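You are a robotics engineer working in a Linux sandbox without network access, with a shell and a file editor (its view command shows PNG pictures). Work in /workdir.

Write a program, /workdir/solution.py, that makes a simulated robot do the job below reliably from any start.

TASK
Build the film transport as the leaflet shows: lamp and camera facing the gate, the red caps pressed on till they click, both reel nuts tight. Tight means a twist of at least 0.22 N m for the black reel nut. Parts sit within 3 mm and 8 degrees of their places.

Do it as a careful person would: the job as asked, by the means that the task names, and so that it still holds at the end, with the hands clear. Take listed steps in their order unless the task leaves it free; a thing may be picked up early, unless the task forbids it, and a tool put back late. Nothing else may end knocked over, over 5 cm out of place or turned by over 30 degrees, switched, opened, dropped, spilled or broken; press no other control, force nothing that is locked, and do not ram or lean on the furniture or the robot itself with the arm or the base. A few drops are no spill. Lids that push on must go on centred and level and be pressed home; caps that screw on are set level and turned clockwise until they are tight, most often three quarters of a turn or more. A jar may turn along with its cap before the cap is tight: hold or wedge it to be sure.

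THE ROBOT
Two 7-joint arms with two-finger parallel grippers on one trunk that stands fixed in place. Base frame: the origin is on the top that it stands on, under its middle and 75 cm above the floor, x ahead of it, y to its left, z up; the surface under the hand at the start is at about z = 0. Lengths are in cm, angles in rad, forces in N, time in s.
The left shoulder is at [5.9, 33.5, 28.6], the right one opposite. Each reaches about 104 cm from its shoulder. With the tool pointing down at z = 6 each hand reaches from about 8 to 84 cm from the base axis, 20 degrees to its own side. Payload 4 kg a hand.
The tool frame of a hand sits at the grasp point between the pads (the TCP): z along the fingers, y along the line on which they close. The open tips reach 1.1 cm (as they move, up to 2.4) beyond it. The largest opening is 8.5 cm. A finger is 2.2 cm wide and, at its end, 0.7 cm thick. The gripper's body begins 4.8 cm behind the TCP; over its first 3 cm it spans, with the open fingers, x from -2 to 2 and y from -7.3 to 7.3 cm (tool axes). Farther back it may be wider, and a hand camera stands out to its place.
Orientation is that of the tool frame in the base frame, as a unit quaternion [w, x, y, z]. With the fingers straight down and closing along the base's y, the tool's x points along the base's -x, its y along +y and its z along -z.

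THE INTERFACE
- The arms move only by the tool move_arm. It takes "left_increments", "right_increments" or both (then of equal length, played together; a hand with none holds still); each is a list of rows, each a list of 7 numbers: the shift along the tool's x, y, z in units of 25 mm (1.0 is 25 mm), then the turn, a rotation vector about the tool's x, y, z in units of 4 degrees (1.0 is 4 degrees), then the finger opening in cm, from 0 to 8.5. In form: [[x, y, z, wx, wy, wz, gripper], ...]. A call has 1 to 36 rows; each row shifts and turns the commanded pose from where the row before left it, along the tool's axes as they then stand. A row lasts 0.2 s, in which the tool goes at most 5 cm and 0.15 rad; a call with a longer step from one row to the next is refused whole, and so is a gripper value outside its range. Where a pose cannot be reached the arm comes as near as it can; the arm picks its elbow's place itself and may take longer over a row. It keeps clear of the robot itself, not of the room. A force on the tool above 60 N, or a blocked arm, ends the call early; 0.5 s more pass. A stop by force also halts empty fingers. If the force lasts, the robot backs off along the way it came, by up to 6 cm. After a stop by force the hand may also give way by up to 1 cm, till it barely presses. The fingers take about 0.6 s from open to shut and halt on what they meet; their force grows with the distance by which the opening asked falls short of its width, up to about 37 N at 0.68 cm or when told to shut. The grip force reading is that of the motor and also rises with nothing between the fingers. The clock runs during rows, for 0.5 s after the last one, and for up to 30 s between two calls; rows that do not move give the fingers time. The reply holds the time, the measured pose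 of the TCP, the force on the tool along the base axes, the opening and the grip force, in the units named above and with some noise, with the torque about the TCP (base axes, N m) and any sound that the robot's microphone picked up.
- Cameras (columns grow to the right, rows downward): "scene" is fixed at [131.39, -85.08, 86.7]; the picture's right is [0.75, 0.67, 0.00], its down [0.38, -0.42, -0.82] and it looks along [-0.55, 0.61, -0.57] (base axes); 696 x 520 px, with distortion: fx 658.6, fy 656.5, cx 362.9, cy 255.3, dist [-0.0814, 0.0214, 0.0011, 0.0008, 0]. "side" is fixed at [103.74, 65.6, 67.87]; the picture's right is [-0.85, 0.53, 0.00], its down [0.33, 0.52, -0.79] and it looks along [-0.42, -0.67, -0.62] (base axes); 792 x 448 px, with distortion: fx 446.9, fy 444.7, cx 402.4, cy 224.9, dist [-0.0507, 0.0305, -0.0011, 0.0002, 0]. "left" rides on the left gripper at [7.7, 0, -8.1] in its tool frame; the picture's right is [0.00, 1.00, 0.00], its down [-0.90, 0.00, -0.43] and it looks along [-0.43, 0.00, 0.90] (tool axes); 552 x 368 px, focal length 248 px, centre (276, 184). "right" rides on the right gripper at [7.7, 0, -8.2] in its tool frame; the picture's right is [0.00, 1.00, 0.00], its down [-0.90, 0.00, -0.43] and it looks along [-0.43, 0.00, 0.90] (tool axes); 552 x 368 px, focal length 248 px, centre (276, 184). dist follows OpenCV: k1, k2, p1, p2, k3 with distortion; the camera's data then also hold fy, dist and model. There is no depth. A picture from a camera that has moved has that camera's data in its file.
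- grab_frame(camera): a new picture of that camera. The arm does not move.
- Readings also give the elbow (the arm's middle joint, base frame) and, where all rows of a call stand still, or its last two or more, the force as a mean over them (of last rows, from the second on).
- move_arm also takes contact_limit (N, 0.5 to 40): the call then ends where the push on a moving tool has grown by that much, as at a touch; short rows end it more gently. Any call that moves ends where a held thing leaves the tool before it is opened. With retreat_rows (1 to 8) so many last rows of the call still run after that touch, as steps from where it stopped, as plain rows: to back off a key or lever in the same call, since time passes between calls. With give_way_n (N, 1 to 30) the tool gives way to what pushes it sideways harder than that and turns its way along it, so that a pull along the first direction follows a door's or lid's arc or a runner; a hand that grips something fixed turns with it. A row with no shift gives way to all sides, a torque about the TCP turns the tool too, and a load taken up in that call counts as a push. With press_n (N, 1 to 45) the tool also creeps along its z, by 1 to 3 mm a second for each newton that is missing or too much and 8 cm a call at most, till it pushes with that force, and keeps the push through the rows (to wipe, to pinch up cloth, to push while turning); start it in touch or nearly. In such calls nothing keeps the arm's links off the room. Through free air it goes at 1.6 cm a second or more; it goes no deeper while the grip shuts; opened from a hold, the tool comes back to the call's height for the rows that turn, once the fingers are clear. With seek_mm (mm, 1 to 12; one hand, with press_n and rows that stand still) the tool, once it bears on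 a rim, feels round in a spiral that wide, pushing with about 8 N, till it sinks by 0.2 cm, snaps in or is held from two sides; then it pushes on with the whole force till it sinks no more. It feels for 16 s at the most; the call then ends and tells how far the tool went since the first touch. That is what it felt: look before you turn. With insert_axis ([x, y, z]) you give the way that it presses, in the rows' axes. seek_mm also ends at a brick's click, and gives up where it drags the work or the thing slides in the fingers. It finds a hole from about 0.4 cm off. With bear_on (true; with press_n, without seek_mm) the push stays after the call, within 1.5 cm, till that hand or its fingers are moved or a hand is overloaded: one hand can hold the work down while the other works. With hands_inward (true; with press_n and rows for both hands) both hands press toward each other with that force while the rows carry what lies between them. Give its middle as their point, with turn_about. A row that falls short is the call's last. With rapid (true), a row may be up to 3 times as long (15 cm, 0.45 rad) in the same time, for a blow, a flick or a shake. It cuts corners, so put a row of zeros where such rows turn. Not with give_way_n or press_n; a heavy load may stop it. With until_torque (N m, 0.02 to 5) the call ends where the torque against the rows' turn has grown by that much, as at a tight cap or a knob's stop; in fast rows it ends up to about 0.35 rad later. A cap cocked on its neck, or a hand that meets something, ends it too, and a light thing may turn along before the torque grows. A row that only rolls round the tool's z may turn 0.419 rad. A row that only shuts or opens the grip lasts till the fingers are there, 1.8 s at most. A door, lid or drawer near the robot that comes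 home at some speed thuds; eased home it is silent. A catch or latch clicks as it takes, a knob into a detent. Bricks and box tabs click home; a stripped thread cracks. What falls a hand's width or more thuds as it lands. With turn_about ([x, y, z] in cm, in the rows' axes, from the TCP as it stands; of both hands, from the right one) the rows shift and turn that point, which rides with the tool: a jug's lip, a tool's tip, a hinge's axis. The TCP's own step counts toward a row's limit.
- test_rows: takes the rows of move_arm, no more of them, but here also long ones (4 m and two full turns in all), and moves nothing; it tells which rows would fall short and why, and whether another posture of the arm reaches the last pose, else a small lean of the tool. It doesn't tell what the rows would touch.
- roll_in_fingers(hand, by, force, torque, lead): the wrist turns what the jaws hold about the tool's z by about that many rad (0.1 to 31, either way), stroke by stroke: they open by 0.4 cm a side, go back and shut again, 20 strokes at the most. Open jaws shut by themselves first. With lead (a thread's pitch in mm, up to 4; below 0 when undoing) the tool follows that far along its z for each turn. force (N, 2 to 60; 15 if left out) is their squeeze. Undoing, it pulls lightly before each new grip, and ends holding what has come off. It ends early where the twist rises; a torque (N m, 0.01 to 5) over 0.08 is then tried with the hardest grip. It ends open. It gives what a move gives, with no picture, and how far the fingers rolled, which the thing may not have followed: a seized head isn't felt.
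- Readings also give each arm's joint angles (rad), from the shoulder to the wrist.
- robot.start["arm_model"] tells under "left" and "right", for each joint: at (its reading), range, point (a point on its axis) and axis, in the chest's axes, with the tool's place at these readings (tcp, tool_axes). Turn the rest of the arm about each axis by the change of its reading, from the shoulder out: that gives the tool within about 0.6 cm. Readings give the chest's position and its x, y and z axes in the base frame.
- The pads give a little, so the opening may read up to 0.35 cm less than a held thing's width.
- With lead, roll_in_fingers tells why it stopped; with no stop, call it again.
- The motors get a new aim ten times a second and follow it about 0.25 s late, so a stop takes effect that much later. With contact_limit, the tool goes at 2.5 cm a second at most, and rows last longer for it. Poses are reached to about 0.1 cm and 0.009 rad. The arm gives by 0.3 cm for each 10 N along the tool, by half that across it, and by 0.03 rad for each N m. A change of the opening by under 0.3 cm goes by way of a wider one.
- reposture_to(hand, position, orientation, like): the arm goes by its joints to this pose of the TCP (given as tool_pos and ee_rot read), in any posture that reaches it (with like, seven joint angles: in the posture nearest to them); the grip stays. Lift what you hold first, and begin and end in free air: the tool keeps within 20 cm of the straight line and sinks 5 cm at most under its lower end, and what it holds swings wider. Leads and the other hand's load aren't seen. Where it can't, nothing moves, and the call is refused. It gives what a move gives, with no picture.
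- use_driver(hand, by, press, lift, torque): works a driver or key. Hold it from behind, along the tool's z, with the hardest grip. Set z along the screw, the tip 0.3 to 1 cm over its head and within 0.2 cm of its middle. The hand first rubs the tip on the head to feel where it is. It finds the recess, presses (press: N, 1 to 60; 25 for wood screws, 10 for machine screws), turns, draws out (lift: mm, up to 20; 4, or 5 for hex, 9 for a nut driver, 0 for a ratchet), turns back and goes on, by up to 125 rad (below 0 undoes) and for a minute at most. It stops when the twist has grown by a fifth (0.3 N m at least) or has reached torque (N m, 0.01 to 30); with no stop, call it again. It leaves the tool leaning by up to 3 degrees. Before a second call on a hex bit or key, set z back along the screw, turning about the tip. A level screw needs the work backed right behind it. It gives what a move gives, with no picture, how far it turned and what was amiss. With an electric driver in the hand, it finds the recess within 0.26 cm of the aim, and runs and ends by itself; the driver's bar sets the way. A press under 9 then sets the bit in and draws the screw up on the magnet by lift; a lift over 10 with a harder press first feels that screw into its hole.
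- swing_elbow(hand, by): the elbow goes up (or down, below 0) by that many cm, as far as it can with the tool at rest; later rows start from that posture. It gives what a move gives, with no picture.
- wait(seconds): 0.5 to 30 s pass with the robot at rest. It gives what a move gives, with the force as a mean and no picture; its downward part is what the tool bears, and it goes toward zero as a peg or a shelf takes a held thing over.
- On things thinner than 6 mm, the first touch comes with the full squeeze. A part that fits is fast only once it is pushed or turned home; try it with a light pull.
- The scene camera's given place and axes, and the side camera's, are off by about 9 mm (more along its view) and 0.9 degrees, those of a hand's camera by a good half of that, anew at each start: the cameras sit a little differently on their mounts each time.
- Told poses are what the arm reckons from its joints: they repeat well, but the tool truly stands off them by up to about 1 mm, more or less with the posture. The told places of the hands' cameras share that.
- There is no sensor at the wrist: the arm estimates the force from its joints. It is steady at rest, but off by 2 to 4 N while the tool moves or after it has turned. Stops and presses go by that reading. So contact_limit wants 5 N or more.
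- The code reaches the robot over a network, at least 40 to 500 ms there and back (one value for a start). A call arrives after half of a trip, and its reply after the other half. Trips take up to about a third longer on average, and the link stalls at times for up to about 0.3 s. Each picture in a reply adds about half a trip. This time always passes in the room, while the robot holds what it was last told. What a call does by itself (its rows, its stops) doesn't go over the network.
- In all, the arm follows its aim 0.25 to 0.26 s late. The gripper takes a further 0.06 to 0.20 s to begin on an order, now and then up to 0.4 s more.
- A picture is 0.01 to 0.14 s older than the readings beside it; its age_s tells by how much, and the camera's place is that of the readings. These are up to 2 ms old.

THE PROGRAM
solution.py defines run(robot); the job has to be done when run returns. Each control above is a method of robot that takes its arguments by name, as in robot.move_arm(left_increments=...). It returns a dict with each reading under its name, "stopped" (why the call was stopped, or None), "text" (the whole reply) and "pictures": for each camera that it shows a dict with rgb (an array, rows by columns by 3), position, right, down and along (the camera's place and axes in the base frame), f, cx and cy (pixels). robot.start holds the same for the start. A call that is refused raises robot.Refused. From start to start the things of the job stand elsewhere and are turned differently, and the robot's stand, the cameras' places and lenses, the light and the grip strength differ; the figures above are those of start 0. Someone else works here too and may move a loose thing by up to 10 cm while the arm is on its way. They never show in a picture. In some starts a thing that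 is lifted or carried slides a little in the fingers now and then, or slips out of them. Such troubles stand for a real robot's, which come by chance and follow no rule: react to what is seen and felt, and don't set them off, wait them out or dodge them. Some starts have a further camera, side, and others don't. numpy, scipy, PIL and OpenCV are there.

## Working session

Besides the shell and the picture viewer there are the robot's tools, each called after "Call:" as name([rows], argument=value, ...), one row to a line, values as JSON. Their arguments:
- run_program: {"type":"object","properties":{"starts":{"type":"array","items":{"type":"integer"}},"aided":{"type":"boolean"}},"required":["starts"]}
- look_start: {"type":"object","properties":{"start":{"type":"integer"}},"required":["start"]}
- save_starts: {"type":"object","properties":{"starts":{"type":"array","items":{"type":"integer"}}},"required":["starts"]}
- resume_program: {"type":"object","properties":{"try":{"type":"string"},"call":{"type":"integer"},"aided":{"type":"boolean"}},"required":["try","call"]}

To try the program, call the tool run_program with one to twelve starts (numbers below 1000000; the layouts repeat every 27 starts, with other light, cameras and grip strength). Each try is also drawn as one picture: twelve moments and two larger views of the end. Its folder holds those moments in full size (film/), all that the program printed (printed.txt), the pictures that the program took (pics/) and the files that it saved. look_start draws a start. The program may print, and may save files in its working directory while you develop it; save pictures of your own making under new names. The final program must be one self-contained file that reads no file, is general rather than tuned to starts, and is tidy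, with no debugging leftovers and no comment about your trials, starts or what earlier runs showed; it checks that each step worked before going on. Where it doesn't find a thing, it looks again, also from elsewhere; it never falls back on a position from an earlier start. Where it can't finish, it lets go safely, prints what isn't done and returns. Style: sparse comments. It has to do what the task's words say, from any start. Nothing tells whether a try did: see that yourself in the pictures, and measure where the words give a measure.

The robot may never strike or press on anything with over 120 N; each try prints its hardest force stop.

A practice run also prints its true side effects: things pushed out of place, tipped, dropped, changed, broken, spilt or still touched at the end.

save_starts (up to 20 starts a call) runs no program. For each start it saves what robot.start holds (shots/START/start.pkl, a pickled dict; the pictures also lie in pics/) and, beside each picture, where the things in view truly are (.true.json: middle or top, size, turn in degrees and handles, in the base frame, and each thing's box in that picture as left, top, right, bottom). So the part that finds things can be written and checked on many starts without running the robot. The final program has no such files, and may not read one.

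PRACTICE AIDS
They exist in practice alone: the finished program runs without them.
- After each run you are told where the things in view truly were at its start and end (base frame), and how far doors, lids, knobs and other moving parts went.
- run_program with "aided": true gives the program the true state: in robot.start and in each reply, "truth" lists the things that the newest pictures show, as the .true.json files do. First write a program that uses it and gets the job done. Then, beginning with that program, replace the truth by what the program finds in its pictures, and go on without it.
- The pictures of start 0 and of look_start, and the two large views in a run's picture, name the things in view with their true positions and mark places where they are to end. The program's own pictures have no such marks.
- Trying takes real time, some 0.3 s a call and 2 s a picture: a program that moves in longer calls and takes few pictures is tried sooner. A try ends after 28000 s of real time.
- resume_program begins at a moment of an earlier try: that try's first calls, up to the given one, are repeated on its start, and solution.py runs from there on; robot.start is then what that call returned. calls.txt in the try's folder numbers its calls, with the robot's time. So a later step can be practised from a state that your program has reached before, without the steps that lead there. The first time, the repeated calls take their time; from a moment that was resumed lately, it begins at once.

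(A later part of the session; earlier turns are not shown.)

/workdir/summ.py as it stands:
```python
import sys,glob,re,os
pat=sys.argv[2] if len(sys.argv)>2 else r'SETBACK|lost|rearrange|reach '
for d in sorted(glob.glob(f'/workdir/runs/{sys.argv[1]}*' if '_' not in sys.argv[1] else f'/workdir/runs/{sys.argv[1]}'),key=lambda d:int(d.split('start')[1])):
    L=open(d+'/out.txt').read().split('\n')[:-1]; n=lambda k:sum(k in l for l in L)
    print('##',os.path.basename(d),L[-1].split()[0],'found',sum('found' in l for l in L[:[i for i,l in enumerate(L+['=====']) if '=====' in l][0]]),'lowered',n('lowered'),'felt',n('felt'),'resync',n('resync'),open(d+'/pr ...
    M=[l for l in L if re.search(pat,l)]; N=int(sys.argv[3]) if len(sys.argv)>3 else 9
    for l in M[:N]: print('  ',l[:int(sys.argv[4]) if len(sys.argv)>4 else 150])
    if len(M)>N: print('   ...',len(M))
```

```bash
cd /workdir; for r in runs/025_*; do echo "${r: -3} caps $(grep -c 'pressed .*True' $r/out.txt) nuts $(grep -c 'rose to the torque' $r/out.txt) printed $(wc -c < $r/printed.txt) plate:$(awk '/===== pressure plate/{f=1} /===== camera|===== lamp/{f=0} f' $r/out.txt | grep 'lowered' | sed 's/.*lowered//' | tr '\n' ';' | cut -c1-330)"; python3 summ.py $(basename $r) 'SETBACK|nudge|lost|pressed home' 8 120 | tail -n +2; done
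```

```text
379 caps 4 nuts 2 printed 0 plate: 2.54 [ 0.03 -0.03] [0. 0.] [0. 0.]; 2.48 [ 0.02 -0.12] [ 0.02 -0.16] [0. 0.]; -0.0 [ 0.14 -0.14] [ 0.15 -0.11] [0. 0.];
   [254|8m|p39] SETBACK the robot refused reposture_to (it found no way there; nothing moved)
   [417|11m|p55] SETBACK the left arm stopped: stopped in row 5 (left hand): the held thing left the tool; the commanded po
   [914|24m|p113] SETBACK the fingers met something over the yellow core
380 caps 4 nuts 2 printed 0 plate: -0.04 [-0.04 -0.04] [0. 0.] [0. 0.];
   [451|12m|p58] SETBACK the fingers did not get the green roller
382 caps 4 nuts 2 printed 0 plate: 2.52 [ 0.12 -0.01] [0. 0.] [0. 0.]; 2.41 [-0.08 -0.05] [-0. -0.07] [0. 0.]; -0.08 [-0.1 0. ] [-0.14 0.02] [0. 0.];
383 caps 4 nuts 2 printed 0 plate: -0.06 [-0. -0.04] [0. 0.] [0. 0.];
385 caps 4 nuts 2 printed 0 plate: 2.54 [ 0.02 -0.03] [0. 0.] [0. 0.]; 0.05 [ 0.13 -0.01] [ 0.2 -0.01] [0. 0.];
388 caps 4 nuts 2 printed 0 plate: -0.01 [-0.11 -0.05] [0. 0.] [0. 0.];
390 caps 4 nuts 2 printed 0 plate: 2.53 [0.03 0. ] [0. 0.] [0. 0.]; -0.07 [0.05 0.21] [-0.01 0.23] [0. 0.];
   [691|19m|p76] lost yellow core [56.88 26.27 1.9 ] 0.17 0.0
   [894|24m|p98] SETBACK the left arm stopped: stopped in row 8 (left hand): the held thing left the tool; the commanded po
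392 caps 4 nuts 2 printed 0 plate: -0.05 [ 0.06 -0.03] [0. 0.] [0. 0.];
   [250|7m|p37] SETBACK the fingers did not get the lamp house
393 caps 4 nuts 2 printed 0 plate: -0.03 [-0.09 -0.01] [0. 0.] [0. 0.];
   [511|13m|p66] SETBACK the fingers did not get the green roller
400 caps 4 nuts 2 printed 0 plate: 2.45 [0.01 0.02] [0. 0.] [0. 0.]; -0.13 [-0.04 -0.07] [-0.07 -0.07] [0. 0.];
   [140|5m|p25] SETBACK the right arm stopped: stopped in row 5 (right hand): the held thing left the tool; the commanded p
   [668|18m|p77] SETBACK the fingers did not get the red cap
401 caps 4 nuts 2 printed 0 plate: -0.04 [0.09 0.05] [0. 0.] [0. 0.];
   [417|11m|p57] SETBACK the fingers did not get the white roller
403 caps 4 nuts 2 printed 0 plate: 2.55 [ 0.02 -0.02] [0. 0.] [0. 0.]; 2.53 [0.08 0.05] [0.06 0.02] [0. 0.]; 2.54 [0.13 0. ] [0.15 0.03] [0. 0.]; 2.53 [0.4 0.11] [0.2 0.08] [0.17 0. ]; 0.2 [-0.76 -0.06] [-0.42 -0.01] [-0.17 0. ]; -0.08 [-0.01 0.01] [0. 0.] [0. 0.];
   [202|7m|p39] SETBACK the pressure plate is not where it belongs
```

```bash
cd /workdir && ls && wc -l src/*.py && ls runs | tail -15
```

```text
bench0.pkl
bench25.pkl
bench7.pkl
benches
build.sh
camlib.py
deckviews.pkl
deckviews2.pkl
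dev.py
dev0.py
dev1.py
e1.py
e2.py
e3.py
e4.py
e5.py
ed.py
f1.txt
f2.txt
f3.txt
fk.py
fuzz.py
inst.pkl
lint.py
m1.py
m2.py
m3.py
m4.py
mkbench.py
mont.py
p.py
pics
runs
shots
show.py
sim.py
solution.py
solution_023.py
src
src_014
src_019
src_022
st.py
st2.py
st3.py
st4.py
st5.py
st6.py
start0
summ.py
t1.py
t10.py
t11.py
t12.py
t13.py
t14.py
t15.py
t16.py
t17.py
t18.py
t2.py
t20.py
t21.py
t22.py
t23.py
t24.py
t3.py
t4.py
t5.py
t6.py
t7.py
t8.py
t9.py
truth.py
up.py
v
v1.py
v2.py
xcommon.py
xgate.py
xlib.py
xlook.py
xplate.py
xtrace.py
  224 src/a_geometry.py
  144 src/b_model.py
  258 src/c_vision.py
  367 src/d_parts.py
  214 src/e_arm.py
  234 src/f_plan.py
  463 src/g_job.py
 1904 total
024_start353
024_start361
024_start373
025_start379
025_start380
025_start382
025_start383
025_start385
025_start388
025_start390
025_start392
025_start393
025_start400
025_start401
025_start403
```

```bash
cd /workdir && cat t24.py && grep -n "def slot_in" -A75 src/g_job.py && grep -n "def way_to_slot" -B2 -A50 src/*.py && grep -n "def gate_seen" -A30 src/*.py
```

```text
from dev import *
ims=[]
for r in sorted(glob.glob('runs/'+sys.argv[1])):
    V,_,_=rviews(os.path.basename(r))
    for f in sorted(glob.glob(r+'/dbg/*_to.pkl')):
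        i,_,P,(deck,T,held,short)=pickle.load(open(f,'rb')); v=V[i]; b=Bench(deck); b.parts=[Part(GATE.shape,deck@PLACES[0].pose,GATE,[],True,PLACES[0])]
        if short<.7: print(r[-3:],i,'IN at',(v.tool-T)[:2,3].round(2)); continue
        got=[]; G=Bench.way_to_slot.__globals__; G['fit_shape']=lambda *a,**k:(got.append((a[1],fit_shape(*a,**k))),got[-1][1])[1]
        w=b.way_to_slot(v,P); print(r[-3:],i,'at',(v.tool-T)[:2,3].round(2),'way',w[:2].round(2),'=> aim',((v.tool-T)[:2,3]+w[:2]).round(2),'elev',np.degrees(np.arcsin(unit(v.eye-moved(P,-2*Z))[2])).round())
        im,g=crop(v,moved(P,-2*Z),55,300)
        for sh,U in got: p,vis=sh.outline(moved(inverse(U),v.eye)); dots(im,g(moved(U,p[vis])),(255,0,255) if sh is GATE.shape else (0,255,0))
        ims.append(im)
ims+=[ims[0]*0]*(-len(ims)%4); cv2.imwrite('v/a.png',np.vstack([np.hstack(ims[i:i+4]) for i in range(0,min(len(ims),12),4)]))
278:    def slot_in(self, place, T):
279-        """Seats the plate from above, looking where it lands; dragged about, it would swing round in the fingers."""
280-        correction = np.zeros(3)
281-        for offset in SLOT_TRIES:
282-            short = self.lower(shifted(T, correction + offset), 0.5, place.entry + 0.9)
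283-            trace(1, "lowered", round(short, 2), self.arm.tool[:2, 3] - T[:2, 3], correction[:2], offset[:2])
284-            if short < 0.7 or not self.still_holds():
285-                return short < 0.7
286-            view = self.arm.look()
287-            way = self.bench.way_to_slot(view, view.tool @ self.held)
288-            trace(1, "touch", way[:2], view=view, shape=PLATE.shape, T=view.tool @ self.held, guess=(self.bench.deck, T, self.held, short))
289-            correction = np.clip((view.tool - T)[:3, 3] * (1, 1, 0) + way, -0.6, 0.6)
290-        return False
291-
292-    def snap_on(self, place, T):
293-        """Seats a cap and presses it till it clicks, or at least is at its depth."""
294-        arm = self.arm
295-        arm.clicked = False
296-        self.lower(shifted(T, np.median(arm.misses, 0)), 0.5, place.entry + 0.9)
297-        trace(1, "lowered", round(arm.tool[2, 3] - T[2, 3], 2), arm.tool[:2, 3] - T[:2, 3], np.median(arm.misses, 0)[:2])
298-        for force in (18, 28):
299-            if self.still_holds():
300-                arm.feel_down(force)
301-                trace(1, "pressed", arm.tool[:3, 3] - T[:3, 3], arm.clicked)
302-            if arm.clicked:
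303-                return True
304-        return self.still_holds() and abs(arm.tool[2, 3] - T[2, 3]) < 0.2
305-
306-    def insert(self, place, transfer):
307-        arm, bench, part = self.arm, self.bench, self.load
308-        goal = inverse(bench.deck) @ transfer.goal
309-        seat = {PLATE: self.slot_in, CAP: self.snap_on}.get(place.kind, self.seat)
310-        for _ in range(3):
311-            self.carry(bench.deck @ goal)
312-            frame = bench.frame_for(place, self.look_at_deck())
313-            if seat(place, frame @ goal @ inverse(self.held)) or arm.empty:
314-                break
315-        else:
316-            raise Setback(f"the {place.name} does not go home")
317-        self.release(transfer.openings[1])
318-        self.travel(arm.aim)
319-        if not self.shows_fitted(place, goal):
320-            raise Setback(f"the {place.name} is not where it belongs")
321-        bench.gone.remove(part)
322-        bench.parts.append(part)
323-        part.pose, part.place = bench.deck @ goal, place
324-
325-    def shows_fitted(self, place, goal):
326-        """Whether a part is seen at its place, from here or else from around it."""
327-        bench, shape = self.bench, place.kind.shape
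328-        for roll in (None, 0.9, -0.9):
329-            if roll:
330-                self.travel(self.arm.over(np.r_[(bench.deck @ goal)[:2, 3], 15], roll))
331-            view = self.look_at_deck(Body(shape, bench.deck @ goal))
332-            bodies = bench.bodies(bench.at(place))
333-            seated = Evidence([view], shape, bench.deck @ goal, bodies)
334-            perched = Evidence([view], shape, shifted(bench.deck @ goal, place.snag * Z), bodies)
335-            trace(1, "fitted?", round(seated.quality, 2), round(perched.quality, 2), round(seated.colour, 2), view=view, shape=shape, T=bench.deck @ goal)
336-            if seated.present and seated.quality > max(0.2, perched.quality - 0.08):
337-                return True
338-        return False
339-
340-    def fit(self, place, goes):
341-        """One more go at a place. It may only get the part readier for the next."""
342-        part, variety = self.choose(place), 0.7 * len(self.setbacks)
343-        trace(2, "plan", bench=(self.bench, part, place))
344-        transfer, fits = plan_step(self.arms, self.bench, part, place, fair_cost=17 + 3 * goes,
345-                                   reaches=self.reaches, variety=variety)
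346-        if not transfer:
347-            self.nudge(part, variety)
348-        elif self.pick(transfer):
349-            if fits:
350-                self.insert(place, transfer)
351-            else:
352-                trace(1, "rearrange", transfer.part.kind.name, transfer.goal[:3, 3], transfer.goal[:3, 2], round(transfer.cost))
353-                self.set_down(transfer.goal, transfer.openings[1])
src/d_parts.py-331-        return seen @ inverse(centred) @ self.deck
src/d_parts.py-332-
src/d_parts.py:333:    def way_to_slot(self, view, plate):
src/d_parts.py-334-        """The shift that takes the blade of a plate which stands on the gate over the slot."""
src/d_parts.py-335-        slack = springs((0.4, 0.15, 0.3), (0.004, 0.15, 0.02), view.tool[:3, :3])
src/d_parts.py-336-        plate, blade = fit_shape([view], PLATE.shape, plate, slack, (), (0.3, 0.2, 0.15, 0.1)), PLATE.shape.solids[1]
src/d_parts.py-337-        slot = moved(self.gate_seen(view, SLIDING, Body(PLATE.shape, plate))[1], GATE.shape.solids[0].half * Z)
src/d_parts.py-338-        face = plate[:3, 1] * np.sign(plate[:3, 1] @ (view.eye - slot)) * blade.half[1]
src/d_parts.py-339-        ray = moved(plate, blade.centre - blade.half * Z) + face - view.eye
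src/d_parts.py-340-        return (slot + face - view.eye - ray * (slot - view.eye)[2] / ray[2]) * (1, 1, 0)
src/d_parts.py-341-
src/d_parts.py-342-    def follow_deck(self, view, *others):
src/d_parts.py-343-        """Finds the deck anew by its marks and the parts on it, for it may slide."""
src/d_parts.py-344-        bodies = self.bodies()[2:] + list(others)
src/d_parts.py-345-        fitted = [part for part in self.parts if part.place]
src/d_parts.py-346-        for guess, coarse in ((self.deck, [0.45]), (None, [1.2, 0.9, 0.6, 0.4])):
src/d_parts.py-347-            deck = guess = spot_deck(view) if guess is None else guess
src/d_parts.py-348-            scale = min(view.scale(deck[:3, 3] + DECK_TOP * Z), 20)
src/d_parts.py-349-            for reach in np.maximum(np.r_[coarse, 0.3, 0.2, 0.15, 0.1] * scale, 2):
src/d_parts.py-350-                slide = deck @ inverse(self.deck)
src/d_parts.py-351-                points, uv, normals, weights = deck_matches(view, deck, reach, bodies)
src/d_parts.py-352-                points = moved(deck, points)
src/d_parts.py-353-                offsets = np.sum((uv - view.project(points)) * normals, 1)
src/d_parts.py-354-                found = [(points, view.pull(points, normals), offsets, weights)]
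src/d_parts.py-355-                for part in fitted:
src/d_parts.py-356-                    blockers = in_the_way(self.bodies(part) + list(others), view, part.shape, part.pose)
src/d_parts.py-357-                    *match, weights = edge_matches(view, part.shape, slide @ part.pose, reach, blockers)
src/d_parts.py-358-                    found.append((*match, 0.3 * weights))
src/d_parts.py-359-                points, pulls, offsets, weights = (np.concatenate(a) for a in zip(*found))
src/d_parts.py-360-                deck = aligned(deck, points, pulls, offsets, weights, reach / 3, SLIDING, guess)
src/d_parts.py-361-            agreeing = (weights > 0.1) & (np.abs(offsets) < 1)
src/d_parts.py-362-            trace(1, "deck", difference(deck, self.deck)[[0, 1, 5]] * (1, 1, 57), len(agreeing), round(agreeing.mean(), 2))
src/d_parts.py-363-            if agreeing.sum() > max(20, 0.4 * len(agreeing)):
src/d_parts.py-364-                self.move_deck(deck)
src/d_parts.py-365-                break
src/d_parts.py-366-
src/d_parts.py-367-
src/d_parts.py:322:    def gate_seen(self, view, stiffness, *blockers):
src/d_parts.py-323-        gate = next(part for part in self.parts if part.kind is GATE)
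src/d_parts.py-324-        return gate.pose, fit_shape([view], gate.shape, gate.pose, stiffness, blockers, (0.25, 0.15, 0.1))
src/d_parts.py-325-
src/d_parts.py-326-    def frame_for(self, place, view):
src/d_parts.py-327-        """The deck's pose as it bears on a place: the plate's slot shifts with the gate's play in its pocket."""
src/d_parts.py-328-        if place.kind is not PLATE:
src/d_parts.py-329-            return self.deck
src/d_parts.py-330-        centred, seen = self.gate_seen(view, IN_POCKET)
src/d_parts.py-331-        return seen @ inverse(centred) @ self.deck
src/d_parts.py-332-
src/d_parts.py-333-    def way_to_slot(self, view, plate):
src/d_parts.py-334-        """The shift that takes the blade of a plate which stands on the gate over the slot."""
src/d_parts.py-335-        slack = springs((0.4, 0.15, 0.3), (0.004, 0.15, 0.02), view.tool[:3, :3])
src/d_parts.py-336-        plate, blade = fit_shape([view], PLATE.shape, plate, slack, (), (0.3, 0.2, 0.15, 0.1)), PLATE.shape.solids[1]
src/d_parts.py-337-        slot = moved(self.gate_seen(view, SLIDING, Body(PLATE.shape, plate))[1], GATE.shape.solids[0].half * Z)
src/d_parts.py-338-        face = plate[:3, 1] * np.sign(plate[:3, 1] @ (view.eye - slot)) * blade.half[1]
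src/d_parts.py-339-        ray = moved(plate, blade.centre - blade.half * Z) + face - view.eye
src/d_parts.py-340-        return (slot + face - view.eye - ray * (slot - view.eye)[2] / ray[2]) * (1, 1, 0)
src/d_parts.py-341-
src/d_parts.py-342-    def follow_deck(self, view, *others):
src/d_parts.py-343-        """Finds the deck anew by its marks and the parts on it, for it may slide."""
src/d_parts.py-344-        bodies = self.bodies()[2:] + list(others)
src/d_parts.py-345-        fitted = [part for part in self.parts if part.place]
src/d_parts.py-346-        for guess, coarse in ((self.deck, [0.45]), (None, [1.2, 0.9, 0.6, 0.4])):
src/d_parts.py-347-            deck = guess = spot_deck(view) if guess is None else guess
src/d_parts.py-348-            scale = min(view.scale(deck[:3, 3] + DECK_TOP * Z), 20)
src/d_parts.py-349-            for reach in np.maximum(np.r_[coarse, 0.3, 0.2, 0.15, 0.1] * scale, 2):
src/d_parts.py-350-                slide = deck @ inverse(self.deck)
src/d_parts.py-351-                points, uv, normals, weights = deck_matches(view, deck, reach, bodies)
src/d_parts.py-352-                points = moved(deck, points)
```

```bash
cd /workdir && python3 t24.py '025_start403' && grep -n "touch\|lowered\|SETBACK\|plate" runs/025_start403/out.txt | head -50 | cut -c1-200
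```

```text
403 33 at [0.17 0.13] way [-0.11 -0.1 ] => aim [0.06 0.02] elev 55.0
403 34 at [0.23 0.19] way [-0.08 -0.16] => aim [0.15 0.03] elev 55.0
403 35 at [0.26 0.17] way [-0.07 -0.1 ] => aim [0.2  0.08] elev 55.0
403 36 at [0.54 0.26] way [-0.96 -0.27] => aim [-0.42 -0.01] elev 55.0
8:[88|3m|p24] found pressure plate [73.52 29.08 2.22] 3 0.56
20:[88|4m|p24] found plate rack [71.93 12.06 1.85] 0 0.64
30:[138|5m|p26] lowered 0.07 [0.07 0. ] [0. 0.]
33:[142|5m|p27] ===== pressure plate
34:[157|6m|p30] found pressure plate [73.49 29.15 2.05] 0 0.78
35:[164|6m|p31] pick left pressure plate [73.48 29.15 2.05] cost 2.2 lean [7.5 7.5] err 0
40:[179|6m|p32] lowered 2.55 [ 0.02 -0.02] [0. 0.] [0. 0.]
41:[179|6m|p33] touch [-0.11 -0.1 ]
42:[182|6m|p33] lowered 2.53 [0.08 0.05] [0.06 0.02] [0. 0.]
43:[182|6m|p34] touch [-0.08 -0.16]
44:[185|6m|p34] lowered 2.54 [0.13 0. ] [0.15 0.03] [0. 0.]
45:[185|6m|p35] touch [-0.07 -0.1 ]
46:[188|6m|p35] lowered 2.53 [0.4 0.11] [0.2 0.08] [0.17 0. ]
47:[188|6m|p36] touch [-0.96 -0.27]
48:[193|7m|p36] lowered 0.2 [-0.76 -0.06] [-0.42 -0.01] [-0.17 0. ]
55:[202|7m|p39] SETBACK the pressure plate is not where it belongs
56:[204|7m|p39] ===== pressure plate
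57:[220|7m|p42] found pressure plate [56.64 -7.96 4.8 ] 87 0.57
58:[239|8m|p43] pick left pressure plate [56.83 -8.05 4.8 ] cost 9.1 lean [5.56 2.5 ] err 87
60:[245|8m|p43] rearrange pressure plate [50.04 13.03 1.57] [0.34 0.93 0.17] 9
63:[260|8m|p44] ===== pressure plate
64:[270|8m|p47] found pressure plate [50.14 13.23 1.57] 80 0.75
67:[283|8m|p48] pick left pressure plate [50.18 13.12 1.57] cost 11.8 lean [50. 30.] err 80
72:[300|9m|p49] lowered -0.08 [-0.01 0.01] [0. 0.] [0. 0.]
83:[330|10m|p52] lowered -0.01 [ 0.04 -0.02] [0. 0.]
93:[358|10m|p55] lowered -0.08 [0.05 0.05] [0.03 0. ]
118:[486|12m|p71] lowered 3.02 [ 0.07 -0. ] [ 0.02 -0.01]
128:[521|13m|p74] lowered -0.06 [0.01 0. ] [0.05 0. ]
152:[612|15m|p85] lowered 2.08 [ 0.05 -0.02] [ 0. -0.02]
174:[704|18m|p96] lowered -0.01 [0.01 0.04] [0.03 0. ]
183:[727|18m|p99] lowered 0.02 [0.04 0.03] [0.01 0. ]
194:[756|19m|p102] lowered 2.09 [-0.03 0.02] [-0.02 -0.03]
205:[783|20m|p105] lowered 0.11 [-0.02 -0.08] [-0.05 -0.02]
216:[814|21m|p108] lowered 0.07 [0.09 0.02] [0.03 0.02]
227:[845|22m|p111] lowered 0.18 [0.02 0.03] [0.03 0.02]
239:[874|23m|p114] lowered 0.16 [0.03 0. ] [0.03 0.02]
249:[905|24m|p117] lowered 0.06 [-0.09 -0.1 ] [-0.05 -0.02]
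258:[930|25m|p120] lowered 0.0 [0.02 0.02] [0.03 0.02]
267:[957|25m|p123] lowered 0.0 [0.1 0.02] [0.02 0.02]
276:[985|26m|p126] lowered -0.0 [-0.08 -0.07] [-0.07 -0.03]
285:[1007|26m|p129] lowered -0.05 [-0.08 -0.12] [-0.08 -0.04]
302:[1236|33m|p136] lowered -0.0 [ 0.01 -0.01] [0.03 0.02]
```

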